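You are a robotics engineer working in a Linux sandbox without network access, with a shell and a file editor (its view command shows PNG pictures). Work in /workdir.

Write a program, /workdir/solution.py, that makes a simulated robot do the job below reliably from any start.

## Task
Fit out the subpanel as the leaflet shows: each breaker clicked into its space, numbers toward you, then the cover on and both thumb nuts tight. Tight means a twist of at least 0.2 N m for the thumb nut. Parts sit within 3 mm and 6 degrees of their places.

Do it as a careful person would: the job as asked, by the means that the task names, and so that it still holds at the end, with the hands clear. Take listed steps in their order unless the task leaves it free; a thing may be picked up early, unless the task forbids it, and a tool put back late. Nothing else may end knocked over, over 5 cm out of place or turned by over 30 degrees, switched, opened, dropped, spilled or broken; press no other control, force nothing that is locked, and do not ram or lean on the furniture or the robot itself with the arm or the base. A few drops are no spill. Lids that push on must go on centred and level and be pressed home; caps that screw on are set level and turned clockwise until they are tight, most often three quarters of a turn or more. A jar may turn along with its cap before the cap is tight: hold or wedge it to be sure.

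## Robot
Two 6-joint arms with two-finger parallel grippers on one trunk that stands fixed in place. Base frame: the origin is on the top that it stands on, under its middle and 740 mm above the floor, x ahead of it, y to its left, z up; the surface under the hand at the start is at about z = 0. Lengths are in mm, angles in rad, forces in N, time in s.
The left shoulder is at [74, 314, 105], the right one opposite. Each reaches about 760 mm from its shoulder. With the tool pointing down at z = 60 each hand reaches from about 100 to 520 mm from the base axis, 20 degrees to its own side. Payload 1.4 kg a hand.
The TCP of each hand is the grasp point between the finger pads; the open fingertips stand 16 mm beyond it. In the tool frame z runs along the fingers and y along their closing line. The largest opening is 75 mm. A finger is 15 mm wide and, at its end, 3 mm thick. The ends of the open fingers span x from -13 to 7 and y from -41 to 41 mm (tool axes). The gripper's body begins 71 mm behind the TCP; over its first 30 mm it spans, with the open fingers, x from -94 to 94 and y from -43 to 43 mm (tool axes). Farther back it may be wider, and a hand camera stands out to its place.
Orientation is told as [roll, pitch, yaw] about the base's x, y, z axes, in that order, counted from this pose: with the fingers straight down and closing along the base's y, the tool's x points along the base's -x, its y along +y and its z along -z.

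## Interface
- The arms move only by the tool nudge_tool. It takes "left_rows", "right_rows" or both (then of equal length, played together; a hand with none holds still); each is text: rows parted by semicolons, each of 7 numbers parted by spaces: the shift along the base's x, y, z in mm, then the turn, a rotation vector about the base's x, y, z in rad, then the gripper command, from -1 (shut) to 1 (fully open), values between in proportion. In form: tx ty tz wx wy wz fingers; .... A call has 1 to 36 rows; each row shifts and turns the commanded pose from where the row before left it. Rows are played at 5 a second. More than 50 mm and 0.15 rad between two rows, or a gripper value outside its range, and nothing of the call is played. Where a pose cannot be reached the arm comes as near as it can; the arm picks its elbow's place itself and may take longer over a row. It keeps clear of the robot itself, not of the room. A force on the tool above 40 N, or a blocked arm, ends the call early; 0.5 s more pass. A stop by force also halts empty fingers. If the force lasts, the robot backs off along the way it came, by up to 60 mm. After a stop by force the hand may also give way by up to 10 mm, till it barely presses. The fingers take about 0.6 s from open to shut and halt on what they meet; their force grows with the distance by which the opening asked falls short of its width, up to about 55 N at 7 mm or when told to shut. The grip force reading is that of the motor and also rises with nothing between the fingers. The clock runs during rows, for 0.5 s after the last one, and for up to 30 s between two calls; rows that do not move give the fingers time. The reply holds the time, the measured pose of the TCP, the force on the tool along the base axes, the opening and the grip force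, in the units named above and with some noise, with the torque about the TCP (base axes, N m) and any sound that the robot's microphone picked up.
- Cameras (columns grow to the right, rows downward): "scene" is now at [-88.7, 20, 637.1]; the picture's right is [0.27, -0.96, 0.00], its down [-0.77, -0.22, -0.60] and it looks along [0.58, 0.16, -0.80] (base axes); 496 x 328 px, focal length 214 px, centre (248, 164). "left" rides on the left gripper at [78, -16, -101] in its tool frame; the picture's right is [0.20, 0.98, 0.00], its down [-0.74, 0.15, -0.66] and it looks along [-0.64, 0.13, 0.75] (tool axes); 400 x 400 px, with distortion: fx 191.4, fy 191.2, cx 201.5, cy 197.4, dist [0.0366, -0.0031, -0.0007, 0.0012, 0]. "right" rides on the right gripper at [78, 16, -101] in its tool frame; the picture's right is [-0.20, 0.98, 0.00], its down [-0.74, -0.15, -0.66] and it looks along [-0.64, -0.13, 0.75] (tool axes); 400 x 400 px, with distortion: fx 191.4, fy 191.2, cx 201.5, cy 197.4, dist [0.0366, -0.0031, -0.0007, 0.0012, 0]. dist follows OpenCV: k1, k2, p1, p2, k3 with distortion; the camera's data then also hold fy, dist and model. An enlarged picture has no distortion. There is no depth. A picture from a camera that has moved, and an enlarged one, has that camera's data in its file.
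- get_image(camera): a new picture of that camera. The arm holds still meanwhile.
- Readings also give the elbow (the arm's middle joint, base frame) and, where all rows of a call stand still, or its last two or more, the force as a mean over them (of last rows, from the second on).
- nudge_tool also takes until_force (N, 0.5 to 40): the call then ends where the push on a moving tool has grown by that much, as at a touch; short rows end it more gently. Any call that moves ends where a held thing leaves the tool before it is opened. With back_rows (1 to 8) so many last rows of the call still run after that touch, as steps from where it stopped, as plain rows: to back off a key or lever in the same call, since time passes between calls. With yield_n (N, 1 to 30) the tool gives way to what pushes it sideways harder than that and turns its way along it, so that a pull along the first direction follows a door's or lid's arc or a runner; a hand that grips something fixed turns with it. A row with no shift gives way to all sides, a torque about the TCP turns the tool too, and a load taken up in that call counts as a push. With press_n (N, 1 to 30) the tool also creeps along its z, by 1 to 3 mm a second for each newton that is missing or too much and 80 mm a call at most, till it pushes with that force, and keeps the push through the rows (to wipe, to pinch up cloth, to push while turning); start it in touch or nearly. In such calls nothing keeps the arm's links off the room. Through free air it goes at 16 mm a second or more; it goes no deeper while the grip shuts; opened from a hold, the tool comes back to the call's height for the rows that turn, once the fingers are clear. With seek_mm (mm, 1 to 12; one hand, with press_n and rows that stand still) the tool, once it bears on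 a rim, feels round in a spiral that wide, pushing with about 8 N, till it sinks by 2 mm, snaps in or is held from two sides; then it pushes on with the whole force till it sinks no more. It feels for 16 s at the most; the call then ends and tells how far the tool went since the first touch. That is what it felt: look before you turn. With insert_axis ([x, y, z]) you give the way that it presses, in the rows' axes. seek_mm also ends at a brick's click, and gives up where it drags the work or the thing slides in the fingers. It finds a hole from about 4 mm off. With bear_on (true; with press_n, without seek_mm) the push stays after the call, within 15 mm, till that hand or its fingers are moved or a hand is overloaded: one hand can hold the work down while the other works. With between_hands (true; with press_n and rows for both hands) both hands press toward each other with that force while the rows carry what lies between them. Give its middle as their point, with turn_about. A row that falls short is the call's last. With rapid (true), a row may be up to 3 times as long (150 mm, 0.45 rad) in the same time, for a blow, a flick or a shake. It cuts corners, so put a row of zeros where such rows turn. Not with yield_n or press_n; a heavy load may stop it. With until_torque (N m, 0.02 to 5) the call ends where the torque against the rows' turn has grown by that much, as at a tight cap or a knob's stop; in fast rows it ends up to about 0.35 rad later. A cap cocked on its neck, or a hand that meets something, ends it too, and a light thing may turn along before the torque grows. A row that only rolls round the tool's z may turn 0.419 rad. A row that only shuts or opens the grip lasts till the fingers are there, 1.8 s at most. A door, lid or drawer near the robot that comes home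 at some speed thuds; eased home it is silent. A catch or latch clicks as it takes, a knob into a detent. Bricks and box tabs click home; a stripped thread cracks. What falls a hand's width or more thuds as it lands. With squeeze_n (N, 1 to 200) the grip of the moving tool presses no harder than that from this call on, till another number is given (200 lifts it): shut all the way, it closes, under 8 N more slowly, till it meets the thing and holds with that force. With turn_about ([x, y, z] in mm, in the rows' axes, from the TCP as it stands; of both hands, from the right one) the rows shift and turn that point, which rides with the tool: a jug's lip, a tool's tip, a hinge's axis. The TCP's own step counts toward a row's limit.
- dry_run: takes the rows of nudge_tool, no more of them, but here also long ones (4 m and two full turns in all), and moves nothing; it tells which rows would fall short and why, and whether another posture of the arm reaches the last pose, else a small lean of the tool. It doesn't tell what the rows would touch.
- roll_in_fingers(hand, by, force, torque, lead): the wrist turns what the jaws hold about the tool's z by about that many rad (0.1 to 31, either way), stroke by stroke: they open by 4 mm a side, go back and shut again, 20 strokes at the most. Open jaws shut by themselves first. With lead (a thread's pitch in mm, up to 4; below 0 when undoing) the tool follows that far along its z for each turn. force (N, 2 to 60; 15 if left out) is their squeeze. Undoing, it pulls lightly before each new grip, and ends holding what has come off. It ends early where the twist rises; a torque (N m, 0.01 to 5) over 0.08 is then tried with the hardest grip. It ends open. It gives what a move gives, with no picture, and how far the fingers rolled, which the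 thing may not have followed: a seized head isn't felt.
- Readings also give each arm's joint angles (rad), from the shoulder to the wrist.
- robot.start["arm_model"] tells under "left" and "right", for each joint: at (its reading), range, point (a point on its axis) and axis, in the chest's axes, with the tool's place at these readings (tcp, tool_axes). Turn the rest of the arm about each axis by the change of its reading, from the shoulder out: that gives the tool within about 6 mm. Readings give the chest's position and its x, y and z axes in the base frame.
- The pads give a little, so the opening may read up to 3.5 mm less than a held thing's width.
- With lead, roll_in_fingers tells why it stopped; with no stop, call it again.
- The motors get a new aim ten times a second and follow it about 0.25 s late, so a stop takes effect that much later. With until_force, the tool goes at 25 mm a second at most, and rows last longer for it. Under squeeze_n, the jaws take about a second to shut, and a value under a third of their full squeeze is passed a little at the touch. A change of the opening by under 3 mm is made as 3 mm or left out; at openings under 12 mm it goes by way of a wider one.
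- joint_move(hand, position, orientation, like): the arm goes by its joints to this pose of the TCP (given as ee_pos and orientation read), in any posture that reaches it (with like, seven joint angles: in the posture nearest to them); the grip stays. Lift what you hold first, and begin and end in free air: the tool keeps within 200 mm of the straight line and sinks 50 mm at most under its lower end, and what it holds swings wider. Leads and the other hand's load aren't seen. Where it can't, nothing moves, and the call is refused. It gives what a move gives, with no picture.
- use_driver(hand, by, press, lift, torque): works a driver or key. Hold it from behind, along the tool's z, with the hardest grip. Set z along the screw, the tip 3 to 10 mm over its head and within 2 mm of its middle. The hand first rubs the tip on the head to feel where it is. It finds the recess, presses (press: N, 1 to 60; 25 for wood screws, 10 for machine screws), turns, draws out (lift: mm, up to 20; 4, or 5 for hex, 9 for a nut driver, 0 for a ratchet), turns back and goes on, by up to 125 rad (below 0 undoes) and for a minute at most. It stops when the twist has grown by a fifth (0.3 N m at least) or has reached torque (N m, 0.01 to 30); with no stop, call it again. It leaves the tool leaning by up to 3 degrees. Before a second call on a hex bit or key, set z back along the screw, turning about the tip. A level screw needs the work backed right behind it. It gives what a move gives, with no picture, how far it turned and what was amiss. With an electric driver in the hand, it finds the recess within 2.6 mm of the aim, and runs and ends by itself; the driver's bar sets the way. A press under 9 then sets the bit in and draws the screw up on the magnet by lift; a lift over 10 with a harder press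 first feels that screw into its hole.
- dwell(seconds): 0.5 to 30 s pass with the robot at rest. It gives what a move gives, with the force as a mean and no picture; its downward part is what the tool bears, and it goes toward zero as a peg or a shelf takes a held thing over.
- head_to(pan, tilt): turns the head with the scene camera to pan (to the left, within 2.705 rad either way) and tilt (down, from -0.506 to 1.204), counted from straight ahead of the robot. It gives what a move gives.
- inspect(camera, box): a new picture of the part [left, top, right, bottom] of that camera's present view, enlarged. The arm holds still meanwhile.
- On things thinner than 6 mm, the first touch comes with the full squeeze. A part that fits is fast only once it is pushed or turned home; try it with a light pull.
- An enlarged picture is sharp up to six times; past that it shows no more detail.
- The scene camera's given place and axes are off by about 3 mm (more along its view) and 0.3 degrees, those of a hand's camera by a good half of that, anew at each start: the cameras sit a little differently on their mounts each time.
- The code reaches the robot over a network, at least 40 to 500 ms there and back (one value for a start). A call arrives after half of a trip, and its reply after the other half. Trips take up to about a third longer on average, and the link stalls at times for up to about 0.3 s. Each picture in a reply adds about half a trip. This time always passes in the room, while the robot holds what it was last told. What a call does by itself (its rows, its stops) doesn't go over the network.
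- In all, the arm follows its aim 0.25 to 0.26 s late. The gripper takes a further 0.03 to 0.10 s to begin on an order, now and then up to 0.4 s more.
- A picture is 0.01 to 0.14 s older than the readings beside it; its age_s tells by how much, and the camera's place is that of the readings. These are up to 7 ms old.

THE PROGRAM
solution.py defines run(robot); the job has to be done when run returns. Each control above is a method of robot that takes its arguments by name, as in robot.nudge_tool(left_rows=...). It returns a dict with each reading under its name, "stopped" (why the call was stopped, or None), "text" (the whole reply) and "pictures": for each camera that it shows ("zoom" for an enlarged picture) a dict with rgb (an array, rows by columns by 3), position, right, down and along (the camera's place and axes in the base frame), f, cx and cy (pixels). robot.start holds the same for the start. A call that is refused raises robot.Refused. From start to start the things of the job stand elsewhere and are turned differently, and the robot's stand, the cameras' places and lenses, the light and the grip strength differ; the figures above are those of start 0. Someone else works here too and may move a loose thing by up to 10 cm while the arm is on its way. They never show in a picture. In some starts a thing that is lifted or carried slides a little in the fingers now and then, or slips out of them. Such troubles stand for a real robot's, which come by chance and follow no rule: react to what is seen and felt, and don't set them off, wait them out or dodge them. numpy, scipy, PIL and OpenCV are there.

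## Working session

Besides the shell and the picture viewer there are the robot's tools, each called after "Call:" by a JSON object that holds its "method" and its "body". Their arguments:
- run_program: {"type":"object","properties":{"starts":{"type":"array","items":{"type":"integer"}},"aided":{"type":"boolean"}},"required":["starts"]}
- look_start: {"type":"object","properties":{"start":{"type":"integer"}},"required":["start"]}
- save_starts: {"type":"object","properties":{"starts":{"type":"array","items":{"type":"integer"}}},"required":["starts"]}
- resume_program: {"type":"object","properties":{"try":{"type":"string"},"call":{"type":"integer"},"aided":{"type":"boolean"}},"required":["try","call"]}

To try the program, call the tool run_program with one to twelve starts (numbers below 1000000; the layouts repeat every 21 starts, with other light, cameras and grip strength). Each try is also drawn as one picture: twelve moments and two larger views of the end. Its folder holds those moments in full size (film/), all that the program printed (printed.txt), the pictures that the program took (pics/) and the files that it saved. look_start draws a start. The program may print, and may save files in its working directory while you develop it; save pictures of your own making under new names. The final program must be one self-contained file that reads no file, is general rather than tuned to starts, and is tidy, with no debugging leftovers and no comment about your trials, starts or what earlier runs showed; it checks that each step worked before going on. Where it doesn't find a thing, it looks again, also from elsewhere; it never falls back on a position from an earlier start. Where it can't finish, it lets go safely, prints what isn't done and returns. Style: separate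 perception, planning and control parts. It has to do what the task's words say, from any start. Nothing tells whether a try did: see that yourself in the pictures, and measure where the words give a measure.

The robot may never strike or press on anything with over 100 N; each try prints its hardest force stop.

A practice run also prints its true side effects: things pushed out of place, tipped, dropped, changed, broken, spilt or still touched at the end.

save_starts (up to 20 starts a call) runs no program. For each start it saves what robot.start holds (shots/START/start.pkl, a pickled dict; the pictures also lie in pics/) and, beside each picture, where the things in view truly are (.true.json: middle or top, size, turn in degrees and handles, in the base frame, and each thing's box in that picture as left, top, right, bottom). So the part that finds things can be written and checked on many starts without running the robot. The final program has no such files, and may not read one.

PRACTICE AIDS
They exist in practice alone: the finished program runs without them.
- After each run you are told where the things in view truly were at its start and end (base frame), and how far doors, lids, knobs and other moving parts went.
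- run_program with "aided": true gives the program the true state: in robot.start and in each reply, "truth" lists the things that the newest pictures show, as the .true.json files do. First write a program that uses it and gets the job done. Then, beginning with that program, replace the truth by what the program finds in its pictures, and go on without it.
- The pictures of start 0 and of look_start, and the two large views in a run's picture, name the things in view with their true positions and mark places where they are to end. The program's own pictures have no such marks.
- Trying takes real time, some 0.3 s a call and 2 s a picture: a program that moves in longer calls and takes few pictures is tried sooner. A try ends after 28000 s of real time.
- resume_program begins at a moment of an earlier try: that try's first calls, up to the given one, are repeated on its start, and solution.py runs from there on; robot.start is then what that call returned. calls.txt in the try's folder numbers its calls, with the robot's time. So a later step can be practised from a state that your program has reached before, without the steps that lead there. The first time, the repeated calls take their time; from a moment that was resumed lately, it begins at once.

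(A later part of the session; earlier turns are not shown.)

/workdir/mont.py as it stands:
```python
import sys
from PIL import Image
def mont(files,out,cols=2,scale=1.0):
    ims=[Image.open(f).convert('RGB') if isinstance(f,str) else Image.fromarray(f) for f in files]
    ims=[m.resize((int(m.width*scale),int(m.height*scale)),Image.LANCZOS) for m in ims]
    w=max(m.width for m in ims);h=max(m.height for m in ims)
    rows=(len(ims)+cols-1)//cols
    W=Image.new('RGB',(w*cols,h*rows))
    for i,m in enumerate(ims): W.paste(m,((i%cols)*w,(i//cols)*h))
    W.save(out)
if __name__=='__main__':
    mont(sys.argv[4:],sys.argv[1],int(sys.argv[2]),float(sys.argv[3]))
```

Call:
{"method": "run_program", "body": {"starts": [1,5,7,14,17,12]}}

```text
start 1: the program ran to its end; ended at 179 s after 106 calls; force stops 0; side effects: none; picture: runs/023_start1/film.png
truly, at the start (base frame, mm): kitchen subpanel middle [355.0, 185.0, 45.0], turned -143.0 degrees; panel cover middle [787.0, 239.0, 11.0], turned -122.0 degrees; green double breaker middle [127.0, -37.0, 36.0], turned -148.0 degrees; red breaker middle [505.0, 353.0, 36.0], turned -114.0 degrees; blue breaker middle [115.0, -188.0, 36.0], turned -120.0 degrees; white breaker middle [615.0, 371.0, 36.0], turned -114.0 degrees; red breaker middle [224.0, -10.0, 36.0], turned -126.0 degrees; yellow breaker middle [712.0, 479.0, 36.0], turned -146.0 degrees; blue breaker middle [589.0, 506.0, 36.0], turned -101.0 degrees; thumb nut middle [416.0, -17.0, 8.0], turned -156.0 degrees; thumb nut middle [232.0, -123.0, 8.0], turned -167.0 degrees; subpanel leaflet middle [570.0, -126.0, 133.0], turned -123.0 degrees
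truly, at the end (base frame, mm): kitchen subpanel middle [355.0, 185.0, 45.0], turned -143.0 degrees; panel cover middle [787.0, 239.0, 11.0], turned -122.0 degrees; green double breaker middle [415.0, 231.0, 62.0], turned -143.0 degrees; red breaker middle [505.0, 353.0, 36.0], turned -114.0 degrees; blue breaker middle [114.0, -188.0, 36.0], turned -120.0 degrees; white breaker middle [615.0, 371.0, 36.0], turned -114.0 degrees; red breaker middle [385.0, 208.0, 62.0], turned -142.0 degrees; thumb nut middle [416.0, -17.0, 8.0], turned -156.0 degrees; thumb nut middle [232.0, -123.0, 8.0], turned -167.0 degrees
fted 43.3 [ 0.9 -1.3 -4.3] lag [  5.7 -23.6 -26.3  18.9   7.1  -7.1]
in hand 0.8 323 [-1.1  1.   0.6  0.2 -0.1  0.1]
  off [ 1.9 -0.9 -0.6]
panel 0.89 383 [ 0.1  0.9 -0.7  0.1 -0.   0.5]
in hand 0.74 100 [-0.2 -0.1 -0.1 -0.3  0.2  0.1]
panel 0.81 601 [ 2.   1.2 -1.   0.1 -0.3 -0.3]
in hand 0.75 183 [ 0.1  0.2  0.   0.3 -0.1 -0.1]
panel 0.79 577 [ 1.1  0.8  0.4  0.3 -0.2 -0.2]
in hand 0.73 160 [-0.1 -0.2 -0.2 -0.1  0.   0.1]
  aligned [ 0.3  0.5 -1.1  0.1  0.   0.2]
  down [-0.2  0.3 -2.   0.2  0.2  0.3] [1.4 1.  3.4]
  press 15 -0.5 [-3.6 -0.5 43.1] [ 0.9 -0.9 13. ]
   REPLY {'heard': 'snap'}
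  press 21 -0.5 [-3.3 -0.9 40.9] [-1.1 -0.4 18.8]
=== the blue breaker in space 4  t=129
move blue B0.4 [136. -54.]
look blue 0.8 213 True [ 9.5  3.2 10.8  0.8 -1.   1.6]
   turned 0.68
move blue B0.6 [164. -54.]
   REPLY {'left hand out of reach, approached as far as the arm can': 'row 6 (row 6: the arm would meet the other arm; short by 6.0 mm and 0.017 rad)'}
Trouble with the blue breaker in space 4: the arm was stopped.
=== the blue breaker in space 4  t=149
move blue B0.6 [164. -54.]
   REPLY {'left hand out of reach, approached as far as the arm can': 'row 7 (row 7: the arm would meet the other arm; short by 11.0 mm and 0.035 rad)'}
Trouble with the blue breaker in space 4: the arm was stopped.
=== the blue breaker in space 4  t=155
move blue B0.6 [164. -54.]
   REPLY {'left hand out of reach, approached as far as the arm can': 'row 6 (row 6: the arm would meet the other arm; short by 10.0 mm and 0.035 rad)'}
Trouble with the blue breaker in space 4: the arm was stopped.
=== the blue breaker in space 4  t=161
move blue B0.6 [164. -54.]
   REPLY {'left hand out of reach, approached as far as the arm can': 'row 6 (row 6: the arm would meet the other arm; short by 14.0 mm and 0.052 rad)'}
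Trouble with the blue breaker in space 4: the arm was stopped.
=== the blue breaker in space 4  t=167
move blue B0.6 [164. -54.]
   REPLY {'left hand out of reach, approached as far as the arm can': 'row 5 (row 5: the arm would meet the other arm; short by 13.0 mm and 0.052 rad)'}
Trouble with the blue breaker in space 4: the arm was stopped.
=== the blue breaker in space 4  t=173
move blue B0.6 [164. -54.]
   REPLY {'left hand out of reach, approached as far as the arm can': 'row 5 (row 5: the arm would meet the other arm; short by 7.0 mm and 0.017 rad)'}
Trouble with the blue breaker in space 4: the arm was stopped.
Not done: the blue breaker in space 4, and the steps after it.

start 5: the program ran to its end; ended at 1418 s after 657 calls; force stops 0; side effects: none; picture: runs/023_start5/film.png
truly, at the start (base frame, mm): kitchen subpanel middle [412.0, 151.0, 45.0], turned -146.0 degrees; panel cover middle [747.0, 291.0, 11.0], turned -133.0 degrees; green double breaker middle [149.0, 93.0, 36.0], turned -136.0 degrees; red breaker middle [472.0, 413.0, 36.0], turned -137.0 degrees; blue breaker middle [132.0, 8.0, 36.0], turned -119.0 degrees; white breaker middle [564.0, 364.0, 36.0], turned -111.0 degrees; red breaker middle [247.0, 23.0, 36.0], turned -144.0 degrees; yellow breaker middle [646.0, 538.0, 36.0], turned -93.0 degrees; blue breaker middle [548.0, 492.0, 36.0], turned -160.0 degrees; thumb nut middle [433.0, -93.0, 8.0], turned -125.0 degrees; thumb nut middle [217.0, -63.0, 8.0], turned -164.0 degrees; subpanel leaflet middle [572.0, -143.0, 133.0], turned -136.0 degrees
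truly, at the end (base frame, mm): kitchen subpanel middle [412.0, 151.0, 45.0], turned -146.0 degrees; panel cover middle [411.0, 151.0, 84.0], turned -146.0 degrees; green double breaker middle [475.0, 193.0, 62.0], turned -146.0 degrees; red breaker middle [380.0, 129.0, 62.0], turned -147.0 degrees; blue breaker middle [423.0, 158.0, 62.0], turned -147.0 degrees; white breaker middle [401.0, 144.0, 62.0], turned -146.0 degrees; red breaker middle [444.0, 172.0, 62.0], turned -147.0 degrees; yellow breaker middle [359.0, 115.0, 62.0], turned -146.0 degrees; blue breaker middle [338.0, 101.0, 62.0], turned -146.0 degrees; thumb nut middle [380.0, 45.0, 85.0], turned -97.0 degrees; thumb nut middle [463.0, 269.0, 85.0], turned 56.0 degrees; subpanel leaflet middle [572.0, -143.0, 133.0], turned -136.0 degrees
.  -0.5  0. ]
stud 0.83 65 [ 0.3  1.1 -0.  -0.   0.  -0. ]
  down [-0.3  0.  -1.7 -0.1  0.   0. ] [1.3 0.8 3.8]
  started [-0.7 -1.7 -2.7] 31
nut 0.82 240 [-1.2 -0.6 -2.1 -0.4  0.1 -0. ]
  stroke 0 3.5 False 23.9 [-1.7 -0.9 13.4]
  stroke 1 6.9 False 24.7 [-1.3 -1.  12.5]
  stroke 2 10.4 False 23.9 [-1.6 -1.1 13.3]
nut 0.81 234 [-1.1 -0.9 -2.3 -0.5  0.1 -0. ]
  stroke 3 13.9 False 24.7 [-1.7 -1.5 12.8]
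  stroke 4 17.3 False 23.9 [-2.4 -1.4 13.6]
  stroke 5 20.8 False 24.7 [-2.6 -1.9 13.3]
nut 0.86 227 [-1.8 -1.2 -2.5 -0.5  0.3  0. ]
  stroke 6 24.2 False 23.9 [-3.5 -2.6 14.1]
  stroke 7 27.7 False 24.7 [-3.6 -3.1 14.3]
  stroke 8 31.2 False 23.9 [-3.5 -2.7 14.4]
nut 0.8 224 [-2.8 -1.5 -2.1 -0.4  0.3 -0. ]
  stroke 9 34.6 False 24.7 [-2.9 -2.  12.8]
   REPLY {'stopped': 'stopped in row 23 (left hand): the held thing left the tool'}
  stroke 10 36.7 False 0.0 [-14.   12.9  21.5]
  stroke 11 36.9 True 23.9 [-0.2 -2.1 10.5]
nut 0.79 235 [-1.5 -1.3 -2.2 -0.6  0.1 -0. ]
=== the second thumb nut  t=1058
move nut A0.5 [192. -54.]
look nut 0.82 186 True [-20.1  12.5   1.4  -0.5  -0.1  -0.4]
move nut A0.4 None
look nut 0.86 200 True [-0.3 -3.2  2.7 -0.7 -0.2  0.5]
move nut A0.4 None
grasp nut [-0.   1.  -1.4] [ 6.1 -7.4  0.8]
lifted 24.2 [-5.9  7.7 -2.7] lag [  2.4  26.7 -26.1  17.   -7.9   7.4]
in hand 0.79 177 [-3.1  0.2  0.4  0.5 -0.6  0. ]
  off [ 3.4 -0.1  1.1]
panel 0.71 458 [-0.2  0.8  2.4  0.1  0.1 -0.2]
in hand 0.82 46 [ 0.1  0.   0.   0.4  0.3 -0. ]
panel 0.72 426 [ 0.7 -0.3  1.6  0.2  0.   0.1]
in hand 0.8 46 [-0.   0.  -0.   0.2  0.2 -0. ]
  aligned [ 0.6 -0.4  1.2  0.5  0.5 -0.2]
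in hand 0.79 155 [-0.1 -0.1  0.  -0.7 -0.5 -0. ]
stud 0.62 58 [ 0.6 -0.9  0.   0.   0.   0. ]
  down [ 0.2  0.2  0.2 -0.2  0.   0.1] [-0.5  0.1  1.7]
  started [ 2.4  0.9 -3.8] 29
nut 0.8 243 [-0.6  0.8 -0.6  0.   0.1  0. ]
  stroke 0 3.5 False 24.7 [-3.1  0.1 13.1]
  stroke 1 6.9 False 23.9 [-2.6  0.5 12.8]
  stroke 2 10.4 False 24.7 [-2.6  0.1 12.3]
nut 0.8 240 [-0.3 -0.1 -0.8 -0.1 -0.1  0. ]
  stroke 3 13.8 False 23.9 [-2.5  0.3 12.9]
  stroke 4 17.3 False 24.7 [-2.9 -0.1 12.6]
  stroke 5 20.8 False 23.9 [-3.5  0.2 12.7]
nut 0.83 237 [ 0.5 -0.2 -1.1 -0.1 -0.1  0. ]
  stroke 6 24.2 False 24.7 [-0.1  0.7 13.4]
  stroke 7 27.7 False 23.9 [-0.5  0.8 13.8]
  stroke 8 31.2 False 24.7 [-0.8  0.2 11.2]
nut 0.85 239 [-0.6  0.  -1.   0.   0.2 -0. ]
  stroke 9 34.6 False 23.9 [-3.  -0.1 11.4]
  stroke 10 35.6 True 23.9 [-2.5  1.  11.8]
nut 0.8 244 [ 0.7  0.4 -0.4 -0.   0.2  0. ]
Done.

start 7: the program ran to its end; ended at 1523 s after 804 calls; force stops 0; side effects: none; picture: runs/023_start7/film.png
truly, at the start (base frame, mm): kitchen subpanel middle [397.0, 208.0, 45.0], turned -134.0 degrees; panel cover middle [754.0, 312.0, 11.0], turned -124.0 degrees; green double breaker middle [75.0, 77.0, 36.0], turned -154.0 degrees; red breaker middle [547.0, 410.0, 36.0], turned -166.0 degrees; blue breaker middle [131.0, -37.0, 36.0], turned -155.0 degrees; white breaker middle [503.0, 546.0, 36.0], turned -119.0 degrees; red breaker middle [194.0, 120.0, 36.0], turned -118.0 degrees; yellow breaker middle [649.0, 584.0, 36.0], turned -139.0 degrees; blue breaker middle [663.0, 495.0, 36.0], turned -127.0 degrees; thumb nut middle [282.0, 23.0, 8.0], turned -118.0 degrees; thumb nut middle [199.0, 7.0, 8.0], turned -120.0 degrees; subpanel leaflet middle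 [523.0, 4.0, 133.0], turned -135.0 degrees
truly, at the end (base frame, mm): kitchen subpanel middle [397.0, 208.0, 45.0], turned -134.0 degrees; panel cover middle [399.0, 208.0, 84.0], turned -134.0 degrees; green double breaker middle [450.0, 263.0, 62.0], turned -134.0 degrees; red breaker middle [371.0, 181.0, 62.0], turned -135.0 degrees; blue breaker middle [406.0, 217.0, 62.0], turned -134.0 degrees; white breaker middle [388.0, 199.0, 62.0], turned -134.0 degrees; red breaker middle [424.0, 236.0, 62.0], turned -134.0 degrees; yellow breaker middle [353.0, 163.0, 62.0], turned -135.0 degrees; blue breaker middle [335.0, 145.0, 62.0], turned -134.0 degrees; thumb nut middle [388.0, 99.0, 85.0], turned -51.0 degrees; thumb nut middle [422.0, 335.0, 85.0], turned 100.0 degrees; subpanel leaflet middle [523.0, 4.0, 133.0], turned -135.0 degrees
0.   0.5 -0.1 -0.1]
stud 0.87 65 [ 0.5 -1.3  0.   0.   0.   0. ]
  down [ 0.2 -0.4  3.4  0.2  0.2  0.1] [5.1 1.6 1.8]
  started [ 1.2  0.9 -0.9] 30
nut 0.82 230 [ 0.9 -1.6 -1.7 -0.4 -0.   0. ]
  stroke 0 3.5 False 24.0 [ 3.7 -0.8 16.2]
  stroke 1 6.9 False 24.8 [ 3.4 -1.4 12.3]
  stroke 2 10.4 False 24.1 [ 1.8 -3.2 11.5]
nut 0.86 230 [ 0.7 -1.9 -1.5 -0.4  0.1 -0. ]
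  stroke 3 13.8 False 24.8 [ 3.1 -1.5 12.3]
  stroke 4 17.3 False 24.0 [ 1.8 -2.6 11.8]
  stroke 5 20.7 False 24.8 [ 3.5 -1.6 11.8]
nut 0.81 226 [-0.  -3.1 -1.2 -0.5  0.   0. ]
  stroke 6 24.2 False 23.6 [ 4.6 -0.4 13.6]
  stroke 7 27.6 False 24.7 [ 4.8 -0.4 13.1]
  stroke 8 31.1 False 24.0 [ 3.2 -1.7 12.7]
nut 0.84 232 [ 0.3 -2.5 -1.5 -0.5  0.1 -0. ]
  stroke 9 34.5 False 24.7 [ 3.5 -1.8 12.3]
  stroke 10 35.3 True 24.0 [ 0.3  1.4 11.9]
nut 0.85 236 [ 2.1 -1.1 -1.3 -0.4  0.  -0. ]
=== the second thumb nut  t=1182
move nut A0.2 None
look nut 0.83 196 True [-5.6  4.8  2.3 -0.   0.4  2.6]
move nut B0.2 None
look nut 0.89 194 True [ 3.3 -1.1  2.3 -0.6 -0.1 -0.1]
move nut B0.2 None
grasp nut [ 1.5 -1.7  1.7] [-1.   0.4  1.4]
lifted 24.0 [-1.1 -0.4 -3.5] lag [ -4.4 -19.8 -21.6  11.7  -4.1  -6. ]
in hand 0.88 163 [ 2.2 -0.8 -0.4 -0.2  0.6  0.8]
  off [-2.2  2.8 -2.2]
panel 0.7 545 [ 0.4  0.8 -0.3 -0.3 -0.6  0. ]
in hand 0.85 35 [-0.1 -0.2 -0.1  0.6  0.1 -0. ]
panel 0.71 517 [-1.4  0.3  0.1 -0.2 -0.6  0.3]
in hand 0.82 35 [-0.  -0.  -0.   0.2 -0.  -0. ]
  aligned [-1.   2.7  0.3 -0.1  0.3 -0.3]
panel 0.69 522 [-0.8  0.7 -0.2 -0.2 -0.5  0.1]
in hand 0.84 35 [ 0.   0.  -0.   0.1 -0.  -0. ]
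  aligned [ 0.5 -0.2  0.1  0.   0.4  0.1]
in hand 0.89 160 [ 0.   0.1  0.1 -0.9  0.1  0.1]
stud 0.75 54 [ 0.2  0.6 -0.  -0.   0.  -0. ]
  down [-0.1  0.2  0.   0.1 -0.  -0. ] [-0.8 -1.7  3.9]
  started [1.4 3.4 0.3] 27
nut 0.83 241 [-0.1 -0.7  0.1 -0.   0.2 -0. ]
  stroke 0 3.5 False 24.5 [ 2.5 -4.7 13.7]
  stroke 1 7.1 False 24.8 [ 2.8 -4.7 12. ]
  stroke 2 10.6 False 24.8 [ 2.7 -4.3 12.5]
nut 0.84 243 [ 0.3 -1.8  0.1 -0.1  0.1 -0.1]
  stroke 3 14.2 False 24.7 [ 3.  -4.7 12.8]
  stroke 4 17.8 False 24.1 [ 2.3 -4.7 12.4]
  stroke 5 21.3 False 24.0 [ 3.  -4.5 12.2]
nut 0.84 250 [ 0.3 -1.5  0.  -0.1  0.1 -0.1]
  stroke 6 24.8 False 24.1 [ 3.3 -4.5 13.1]
  stroke 7 28.4 False 24.3 [ 3.9 -4.6 14.1]
  stroke 8 31.9 False 24.7 [ 3.1 -4.8 12.1]
nut 0.82 251 [ 0.6 -1.5 -0.3  0.   0.2  0. ]
  stroke 9 35.4 False 24.5 [ 3.1 -5.2 11.8]
  stroke 10 35.5 True 24.7 [-1.   1.3 11. ]
nut 0.85 231 [ 0.8 -1.2  0.  -0.   0.2 -0. ]
Done.

start 14: the program ran to its end; ended at 372 s after 222 calls; force stops 0; side effects: none; picture: runs/023_start14/film.png
truly, at the start (base frame, mm): kitchen subpanel middle [345.0, -168.0, 45.0], turned -97.0 degrees; panel cover middle [482.0, 184.0, 11.0], turned -80.0 degrees; green double breaker middle [253.0, -450.0, 36.0], turned -115.0 degrees; red breaker middle [163.0, -3.0, 36.0], turned -95.0 degrees; blue breaker middle [249.0, -590.0, 36.0], turned -115.0 degrees; white breaker middle [247.0, 148.0, 36.0], turned -55.0 degrees; red breaker middle [255.0, -376.0, 36.0], turned -102.0 degrees; yellow breaker middle [170.0, 287.0, 36.0], turned -56.0 degrees; blue breaker middle [232.0, 225.0, 36.0], turned -88.0 degrees; thumb nut middle [503.0, -296.0, 8.0], turned -112.0 degrees; thumb nut middle [358.0, -408.0, 8.0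], turned -79.0 degrees; subpanel leaflet middle [658.0, -355.0, 133.0], turned -98.0 degrees
truly, at the end (base frame, mm): kitchen subpanel middle [345.0, -168.0, 45.0], turned -97.0 degrees; panel cover middle [482.0, 184.0, 11.0], turned -80.0 degrees; red breaker middle [341.0, -206.0, 62.0], turned -97.0 degrees; white breaker middle [344.0, -181.0, 62.0], turned -97.0 degrees; yellow breaker middle [170.0, 287.0, 36.0], turned -56.0 degrees; blue breaker middle [232.0, 225.0, 36.0], turned -88.0 degrees; thumb nut middle [358.0, -408.0, 8.0], turned -79.0 degrees
 1.  -0.   0.2 -0. ]
  off [ 1.8  0.2 -0.5]
panel 0.84 408 [ 1.5  1.6 -0.5  0.1  0.  -0.2]
in hand 0.78 108 [-0.3 -0.  -0.2  0.   0.2  0. ]
panel 0.84 729 [ 0.3  1.2  1.2  0.3  0.2 -0.1]
in hand 0.76 180 [-0.1  0.1 -0.   0.   0.  -0.2]
panel 0.81 679 [ 0.3  0.4 -0.1  0.2 -0.1  0. ]
in hand 0.79 158 [ 0.1 -0.   0.1 -0.   0.   0.1]
  aligned [ 0.4  0.5  0.   0.4  0.2 -0.1]
  down [-0.5  0.2 -0.6 -0.2 -0.1  0.2] [1.9 0.4 8.7]
  press 15 -0.5 [-2.7 -2.4 44. ] [-0.6 -0.4 10.9]
   REPLY {'heard': 'snap'}
  press 21 -0.5 [-2.5 -2.9 42.3] [-2.8 -1.  17.9]
=== the yellow breaker in space 7  t=336
move yellow A1.0 [136.  86.]
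   REPLY {'right hand out of reach, approached as far as the arm can': 'row 20 (row 20: the arm would meet the other arm; short by 14.0 mm and 0.035 rad)'}
Trouble with the yellow breaker in space 7: the arm was stopped.
=== the yellow breaker in space 7  t=345
move yellow A1.0 [136.  86.]
   REPLY {'right hand out of reach, approached as far as the arm can': 'row 2 (row 2: the arm would meet the other arm; short by 13.0 mm and 0.017 rad)'}
   joint_move refused
Trouble with the yellow breaker in space 7: the arm was stopped.
=== the yellow breaker in space 7  t=350
move yellow A1.0 [136.  86.]
look yellow 0.72 217 True [12.9 -1.8  7.5  0.2 -0.2 -1.4]
   turned 0.58
move yellow A0.9 [136.  86.]
   REPLY {'right hand out of reach, approached as far as the arm can': 'row 1 (row 1: the arm would meet the other arm; short by 12.0 mm and 0.052 rad)'}
   joint_move refused
Trouble with the yellow breaker in space 7: the arm was stopped.
=== the yellow breaker in space 7  t=357
move yellow A0.9 [136.  86.]
   REPLY {'right hand out of reach, approached as far as the arm can': 'row 2 (row 2: the arm would meet the other arm; short by 9.0 mm and 0.035 rad)'}
Trouble with the yellow breaker in space 7: the arm was stopped.
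=== the yellow breaker in space 7  t=362
move yellow A0.9 [136.  86.]
   REPLY {'right hand out of reach, approached as far as the arm can': 'row 3 (row 3: the arm would meet the other arm; short by 17.0 mm and 0.035 rad)'}
Trouble with the yellow breaker in space 7: the arm was stopped.
=== the yellow breaker in space 7  t=367
move yellow A0.9 [136.  86.]
   REPLY {'right hand out of reach, approached as far as the arm can': 'row 3 (row 3: the arm would meet the other arm; short by 13.0 mm and 0.035 rad)'}
Trouble with the yellow breaker in space 7: the arm was stopped.
Not done: the yellow breaker in space 7, and the steps after it.

start 17: the program ran to its end; ended at 738 s after 482 calls; force stops 0; side effects: none; picture: runs/023_start17/film.png
truly, at the start (base frame, mm): kitchen subpanel middle [379.0, -281.0, 45.0], turned -45.0 degrees; panel cover middle [311.0, 127.0, 11.0], turned -38.0 degrees; green double breaker middle [503.0, -521.0, 36.0], turned -36.0 degrees; red breaker middle [155.0, -176.0, 36.0], turned -50.0 degrees; blue breaker middle [729.0, -447.0, 36.0], turned -63.0 degrees; white breaker middle [165.0, -49.0, 36.0], turned -45.0 degrees; red breaker middle [495.0, -425.0, 36.0], turned -44.0 degrees; yellow breaker middle [67.0, -120.0, 36.0], turned -23.0 degrees; blue breaker middle [126.0, 34.0, 36.0], turned -15.0 degrees; thumb nut middle [586.0, -283.0, 8.0], turned -11.0 degrees; thumb nut middle [540.0, -445.0, 8.0], turned -15.0 degrees; subpanel leaflet middle [671.0, -58.0, 133.0], turned -39.0 degrees
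truly, at the end (base frame, mm): kitchen subpanel middle [379.0, -281.0, 45.0], turned -45.0 degrees; panel cover middle [379.0, -282.0, 85.0], turned -45.0 degrees; green double breaker middle [325.0, -227.0, 62.0], turned -44.0 degrees; red breaker middle [352.0, -254.0, 62.0], turned -45.0 degrees; blue breaker middle [442.0, -344.0, 62.0], turned -46.0 degrees; white breaker middle [388.0, -290.0, 62.0], turned -45.0 degrees; red breaker middle [406.0, -308.0, 62.0], turned -45.0 degrees; yellow breaker middle [424.0, -326.0, 62.0], turned -45.0 degrees; blue breaker middle [370.0, -272.0, 62.0], turned -45.0 degrees; thumb nut middle [586.0, -283.0, 8.0], turned -11.0 degrees; thumb nut middle [253.0, -255.0, 91.0], turned 52.0 degrees
. -0.  0. -0.]
  aligned [-0.1  0.8  1.1  0.3  0.1  0. ]
panel 0.62 475 [ 0.5 -0.1 -1.1  0.2 -0.1 -0.1]
in hand 0.89 414 [-0.  0.  0. -0. -0.  0.]
  aligned [ 0.  -0.1  1.3  0.2 -0.1  0.1]
  down [ 0.8 -0.2  1.1 -0.   0.   0.1] [4.1 0.7 5.9]
panel 0.84 705 [ 0.2 -0.6 -0.1 -0.1  0.   0. ]
=== the first thumb nut  t=497
move nut B0.2 None
look nut 0.87 180 True [-3.4  2.6  0.6 -0.5  0.   1. ]
move nut B0.2 None
look nut 0.9 202 True [-0.1 -0.7  2.5 -0.4 -0.1  0.8]
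move nut B0.2 None
grasp nut [-0.3 -0.2 -2.3] [ 9.6 -3.3  0.9]
lifted 23.9 [ 8.3 -2.7  2.2] lag [  7.  -45.3  57.6 -31.6   9.3  10. ]
in hand 0.89 171 [-1.4  0.9 -0.2 -0.7  0.6  1.3]
  off [ 1.2 -1.4  2.1]
panel 0.75 467 [-0.8  0.7 -1.1  0.   0.3  0.3]
in hand 0.94 45 [-0.1  0.1  0.2 -0.4  0.1  0. ]
panel 0.75 427 [-1.8  0.5 -0.8 -0.1  0.5  0.3]
in hand 0.93 45 [ 0.  -0.1  0.  -0.3  0.   0. ]
  aligned [ 0.7 -0.9 -1.1 -0.2  0.3  0. ]
in hand 0.89 173 [ 0.1  0.1 -0.2  0.6 -0.1  0.1]
stud 0.8 57 [-0.1  0.3  0.  -0.   0.   0. ]
  down [-1.9  0.5  6.5 -0.2 -0.8  0.1] [ 2.2 -0.8  7.1]
  started [ 0.  -0.9 -2.8] 32
nut 0.73 244 [-0.5 -0.8  0.1  0.   0.3  0. ]
  stroke 0 0.2 True 24.1 [ 1.2 -0.2 12.4]
nut 0.74 228 [-1.1 -0.1  0.2  0.2  0.3 -0. ]
Trouble with the first thumb nut: the nut has jammed above its seat.
=== the first thumb nut  t=570
nut 0.74 264 [-1.4 -0.2  0.1  0.1  0.3 -0.1]
  stroke 0 0.2 True 23.9 [-0.9  2.2 12.5]
nut 0.73 257 [-0.5 -0.7  0.1  0.1  0.4 -0. ]
Trouble with the first thumb nut: the nut has jammed above its seat.
=== the first thumb nut  t=604
nut 0.74 252 [-0.5 -0.7  0.3  0.2  0.3 -0.1]
  stroke 0 0.2 True 23.9 [-0.9  1.9 11.9]
nut 0.73 259 [-0.5 -0.6  0.5  0.1  0.3 -0.1]
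Trouble with the first thumb nut: the nut has jammed above its seat.
=== the first thumb nut  t=636
nut 0.74 263 [-0.1 -0.6  0.3  0.1  0.3 -0.1]
  stroke 0 0.2 True 23.9 [-1.3  2.2 12.4]
nut 0.77 250 [-0.8 -0.5  0.1  0.1  0.3 -0. ]
Trouble with the first thumb nut: the nut has jammed above its seat.
=== the first thumb nut  t=669
nut 0.74 256 [-0.2 -0.7  0.2  0.1  0.3 -0.1]
  stroke 0 0.2 True 24.1 [-1.2  2.4 13.1]
nut 0.75 244 [-0.4 -0.6  0.3  0.1  0.4 -0. ]
Trouble with the first thumb nut: the nut has jammed above its seat.
=== the first thumb nut  t=705
nut 0.75 248 [-0.5 -0.5  0.2  0.1  0.2 -0. ]
  stroke 0 0.2 True 24.1 [ 1.  -0.1 14. ]
nut 0.74 256 [-1.  -0.5  0.3  0.1  0.3 -0. ]
Trouble with the first thumb nut: the nut has jammed above its seat.
Not done: the first thumb nut, and the steps after it.

start 12: the program ran to its end; ended at 124 s after 87 calls; force stops 0; side effects: none; picture: runs/023_start12/film.png
truly, at the start (base frame, mm): kitchen subpanel middle [364.0, 277.0, 45.0], turned -143.0 degrees; panel cover middle [661.0, 458.0, 11.0], turned -134.0 degrees; green double breaker middle [2.0, 188.0, 36.0], turned -125.0 degrees; red breaker middle [416.0, 510.0, 36.0], turned -140.0 degrees; blue breaker middle [137.0, -31.0, 36.0], turned -141.0 degrees; white breaker middle [460.0, 595.0, 36.0], turned -102.0 degrees; red breaker middle [185.0, 168.0, 36.0], turned -131.0 degrees; yellow breaker middle [590.0, 713.0, 36.0], turned -151.0 degrees; blue breaker middle [507.0, 680.0, 36.0], turned -125.0 degrees; thumb nut middle [265.0, 63.0, 8.0], turned -161.0 degrees; thumb nut middle [43.0, 89.0, 8.0], turned -142.0 degrees; subpanel leaflet middle [534.0, 25.0, 133.0], turned -122.0 degrees
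truly, at the end (base frame, mm): kitchen subpanel middle [364.0, 277.0, 45.0], turned -143.0 degrees; panel cover middle [661.0, 458.0, 11.0], turned -134.0 degrees; green double breaker middle [2.0, 188.0, 36.0], turned -125.0 degrees; red breaker middle [416.0, 510.0, 36.0], turned -140.0 degrees; blue breaker middle [137.0, -31.0, 36.0], turned -141.0 degrees; red breaker middle [185.0, 168.0, 36.0], turned -131.0 degrees; thumb nut middle [265.0, 63.0, 8.0], turned -161.0 degrees; thumb nut middle [43.0, 89.0, 8.0], turned -142.0 degrees
=== finding the parts  t=0
found panel [365. 276.] -143
leaflet [649.3 115.9] -155 2.11 0.27 207
leaflet [513.    8.5] -126 2.76 0.95 245
leaflet [529.6  10.4] -119 2.78 0.95 245
found leaflet [536.  26.] -122
found cover [661. 458.] -134
found green [  3. 187.] -124
found red [415. 508.] -139
found red [185. 169.] -130
found blue [506. 679.] -123
found blue [139. -33.] -141
found yellow [588. 710.] -149
found white [459. 593.] -102
found nut [42. 90.] 17
found nut [264.  64.] -10
panel 0.8 479 [-6.1 10.6  0.8  4.2  1.5  2.4]
panel 0.79 598 [ 2.6  2.1  0.8  0.5 -0.5 -0.1]
=== the green breaker in space 1  t=23
move green A0.0 [248. -26.]
look green 0.87 425 True [16.3 -7.4  4.5 -0.7 -2.2 -0.6]
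   turned 0.61
move green A0.0 [248. -26.]
   REPLY {'left hand out of reach, approached as far as the arm can': "row 2 (row 2: the arm would meet the robot's body; short by 3.0 mm and 0.0 rad)"}
Trouble with the green breaker in space 1: the arm was stopped.
=== the green breaker in space 1  t=43
move green A0.0 [248. -26.]
look green 0.81 560 True [-1.   0.4  4.9 -0.8 -2.2  0.3]
   turned 0.56
move green A0.0 [248. -26.]
grasp green [-2.2 -3.9 -9.4] [ -8.4 -10.6  19. ]
Trouble with the green breaker in space 1: the fingers came down on something.
=== the green breaker in space 1  t=57
move green A0.0 [248. -26.]
look green 0.79 554 True [ 1.   0.7  4.5 -0.6 -2.4 -0.3]
   turned 0.52
move green A0.0 [248. -26.]
grasp green [-1.7 -3.7 -9.1] [-8.4 -7.8 13.3]
Trouble with the green breaker in space 1: the fingers came down on something.
=== the green breaker in space 1  t=73
move green A0.0 [248. -26.]
look green 0.8 555 True [-0.3 -0.   4.7 -0.7 -2.4 -0.1]
   turned 0.54
move green A0.0 [248. -26.]
grasp green [-3.2 -6.5 -7.2] [-4.9 -6.4 14.3]
Trouble with the green breaker in space 1: the fingers came down on something.
=== the green breaker in space 1  t=90
move green A0.0 [248. -26.]
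look green 0.79 554 True [ 0.2  0.   4.6 -0.6 -2.3 -0. ]
   turned 0.53
move green A0.0 [248. -26.]
grasp green [ -3.3  -5.3 -10.3] [-7.  -7.3 14. ]
Trouble with the green breaker in space 1: the fingers came down on something.
=== the green breaker in space 1  t=107
move green A0.0 [248. -26.]
look green 0.79 553 True [ 0.1  0.   4.9 -0.5 -2.3  0.3]
   turned 0.52
move green A0.0 [248. -26.]
grasp green [-3.6 -6.6 -7.8] [-5.  -6.1 13.2]
Trouble with the green breaker in space 1: the fingers came down on something.
Not done: the green breaker in space 1, and the steps after it.
```

```bash
cd /workdir
cp solution.py sol_023.py; for s in 1 5 7 14 17; do echo $s; grep -E "Trouble|pop|gone|gap|blocked|force" runs/023_start$s/printed.txt | cut -c1-110| uniq -c | head -8; grep -E "^  down" runs/023_start$s/printed.txt | awk '{print}' | tr -d '[]' | awk '$4>5{print}'; grep -c press runs/023_start$s/printed.txt; done; ls runs/023_start12/pics | tail -12
```

```text
1
      6 Trouble with the blue breaker in space 4: the arm was stopped.
4
5
      1    REPLY {'heard': 'pop'}
  down  1.8  0.2 14.3  1.1  0.  -0.1  2.7 -0.3 13. 
  down  0.4 -1.6 15.   1.1  0.3 -0.1 -1.4 -1.1 13.8
13
7
      1 gone red 0.07 62
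      1 gone blue 0.09 75
      1 Trouble with the white breaker in space 5: the white is no longer where it was.
      1 Trouble with the red breaker in space 6: the fingers came down on something.
      1 Trouble with the red breaker in space 6: the red is no longer where it was.
      1 Trouble with the cover: the fingers came down on something.
      1 Trouble with the cover: the cover is no longer where it was.
  down  1.4 -1.2 14.7  1.1  0.8 -0.2  5.3 -1.5  6.6
  down  0.7 -2.3 14.6  0.7  0.9 -0.4  4.5 -1.1  5.2
14
14
      6 Trouble with the yellow breaker in space 7: the arm was stopped.
9
17
      6 Trouble with the first thumb nut: the nut has jammed above its seat.
  down -1.9  0.5  6.5 -0.2 -0.8  0.1  2.2 -0.8  7.1
17
063_zoom.json
063_zoom.png
064_left.json
064_left.png
078_zoom.json
078_zoom.png
079_left.json
079_left.png
093_zoom.json
093_zoom.png
094_left.json
094_left.png
```

```bash
cd /workdir; ls runs/023_start12/film; python3 mont.py /tmp/m.png 2 1.3 runs/023_start12/pics/000_scene.png runs/023_start12/pics/094_left.png runs/023_start12/pics/064_left.png $(ls runs/023_start12/film/*.png | sed -n 7p)
```

```text
00_0s.png
01_5s.png
02_23s.png
03_36s.png
04_49s.png
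05_61s.png
06_67s.png
07_79s.png
08_90s.png
09_102s.png
10_113s.png
11_124s.png
```

View /tmp/m.png

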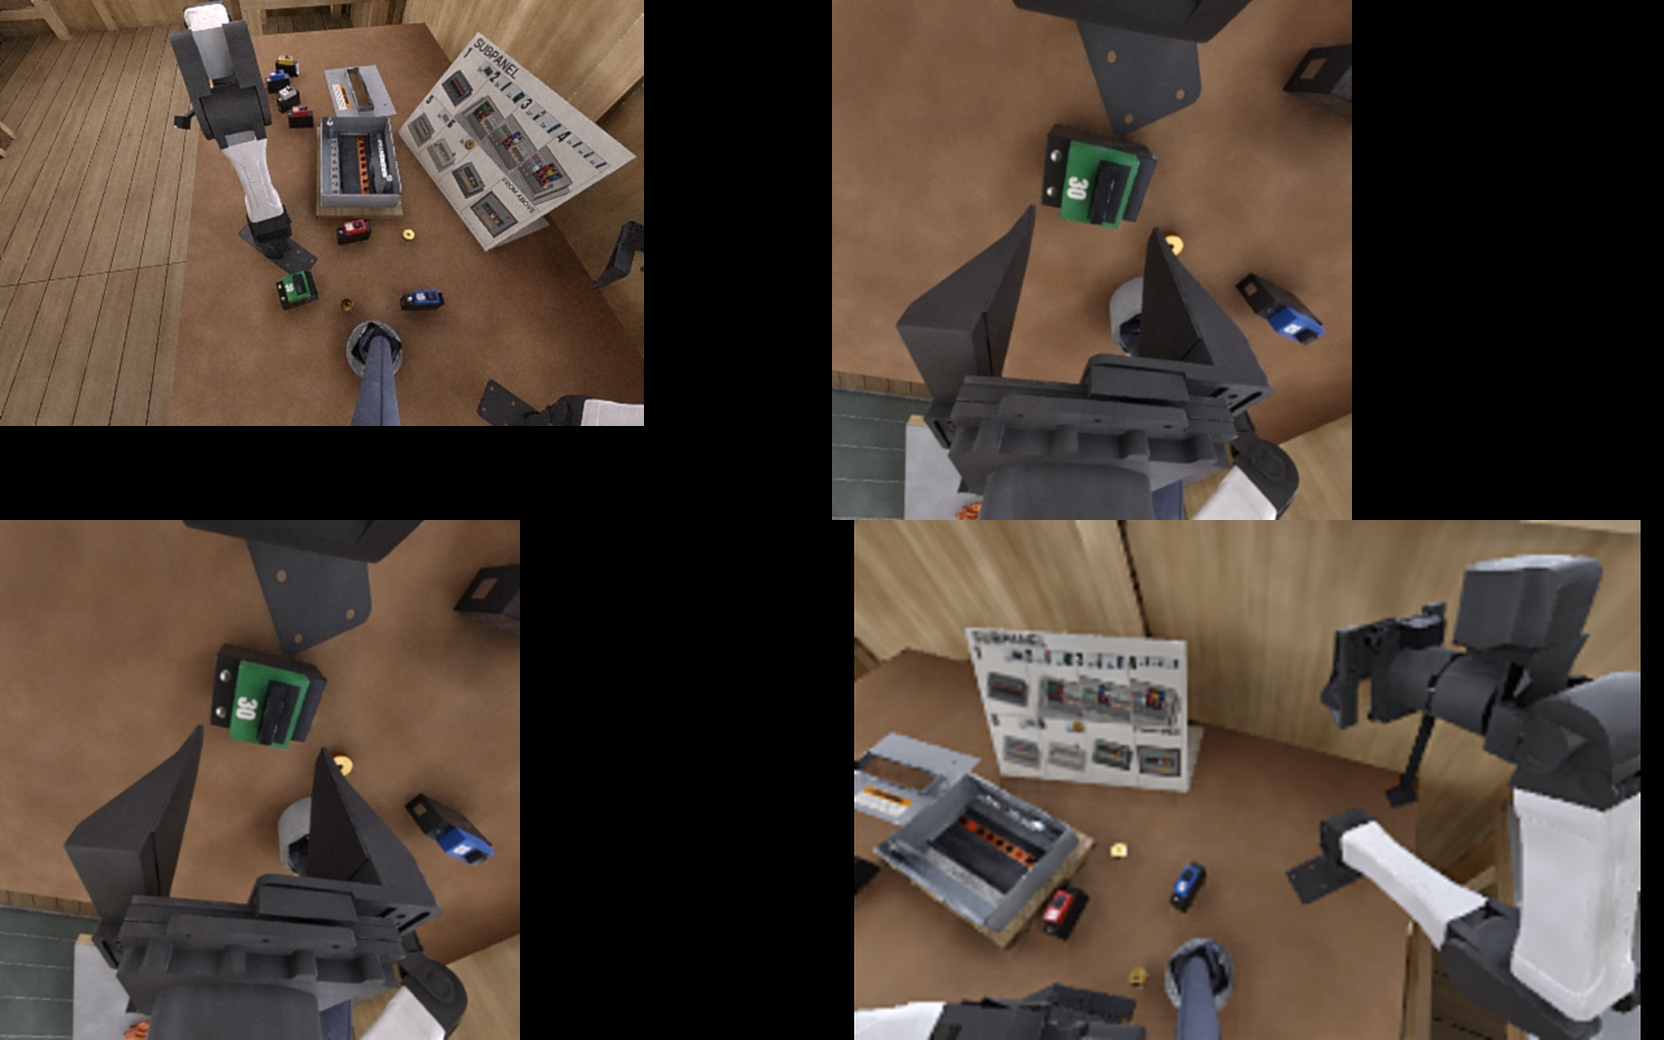

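```bash
cd /workdir && ls && wc -l src/*.py && cat build.sh
```

```text
allm.pkl
ba.py
build.sh
cal.py
dev.py
exp.py
exp0.py
kin0.py
mont.py
pics
pm.py
pp.pkl
runs
shots
sol_023.py
solution.py
src
start0
t1.py
t2.py
t3.py
t4.py
t5.py
t6.py
t7.py
t8.py
t9.py
  197 src/arm.py
   52 src/cam.py
    7 src/dbg.py
  155 src/eyes.py
  183 src/find.py
  272 src/fit.py
   47 src/harness.py
  484 src/job.py
  117 src/kin.py
   82 src/models.py
  320 src/plan.py
 1916 total
#!/bin/bash
# ./build.sh [state.pkl] [exp.py]
cd /workdir; cat src/kin.py src/dbg.py src/cam.py src/fit.py src/models.py src/find.py src/eyes.py src/plan.py src/arm.py src/job.py src/harness.py > solution.py
for f in "$@"; do case $f in *.pkl) echo "RESUME = '$(base64 -w0 $f)'" >> solution.py;; *) cat $f >> solution.py;; esac; done
python3 -c "import solution"
```

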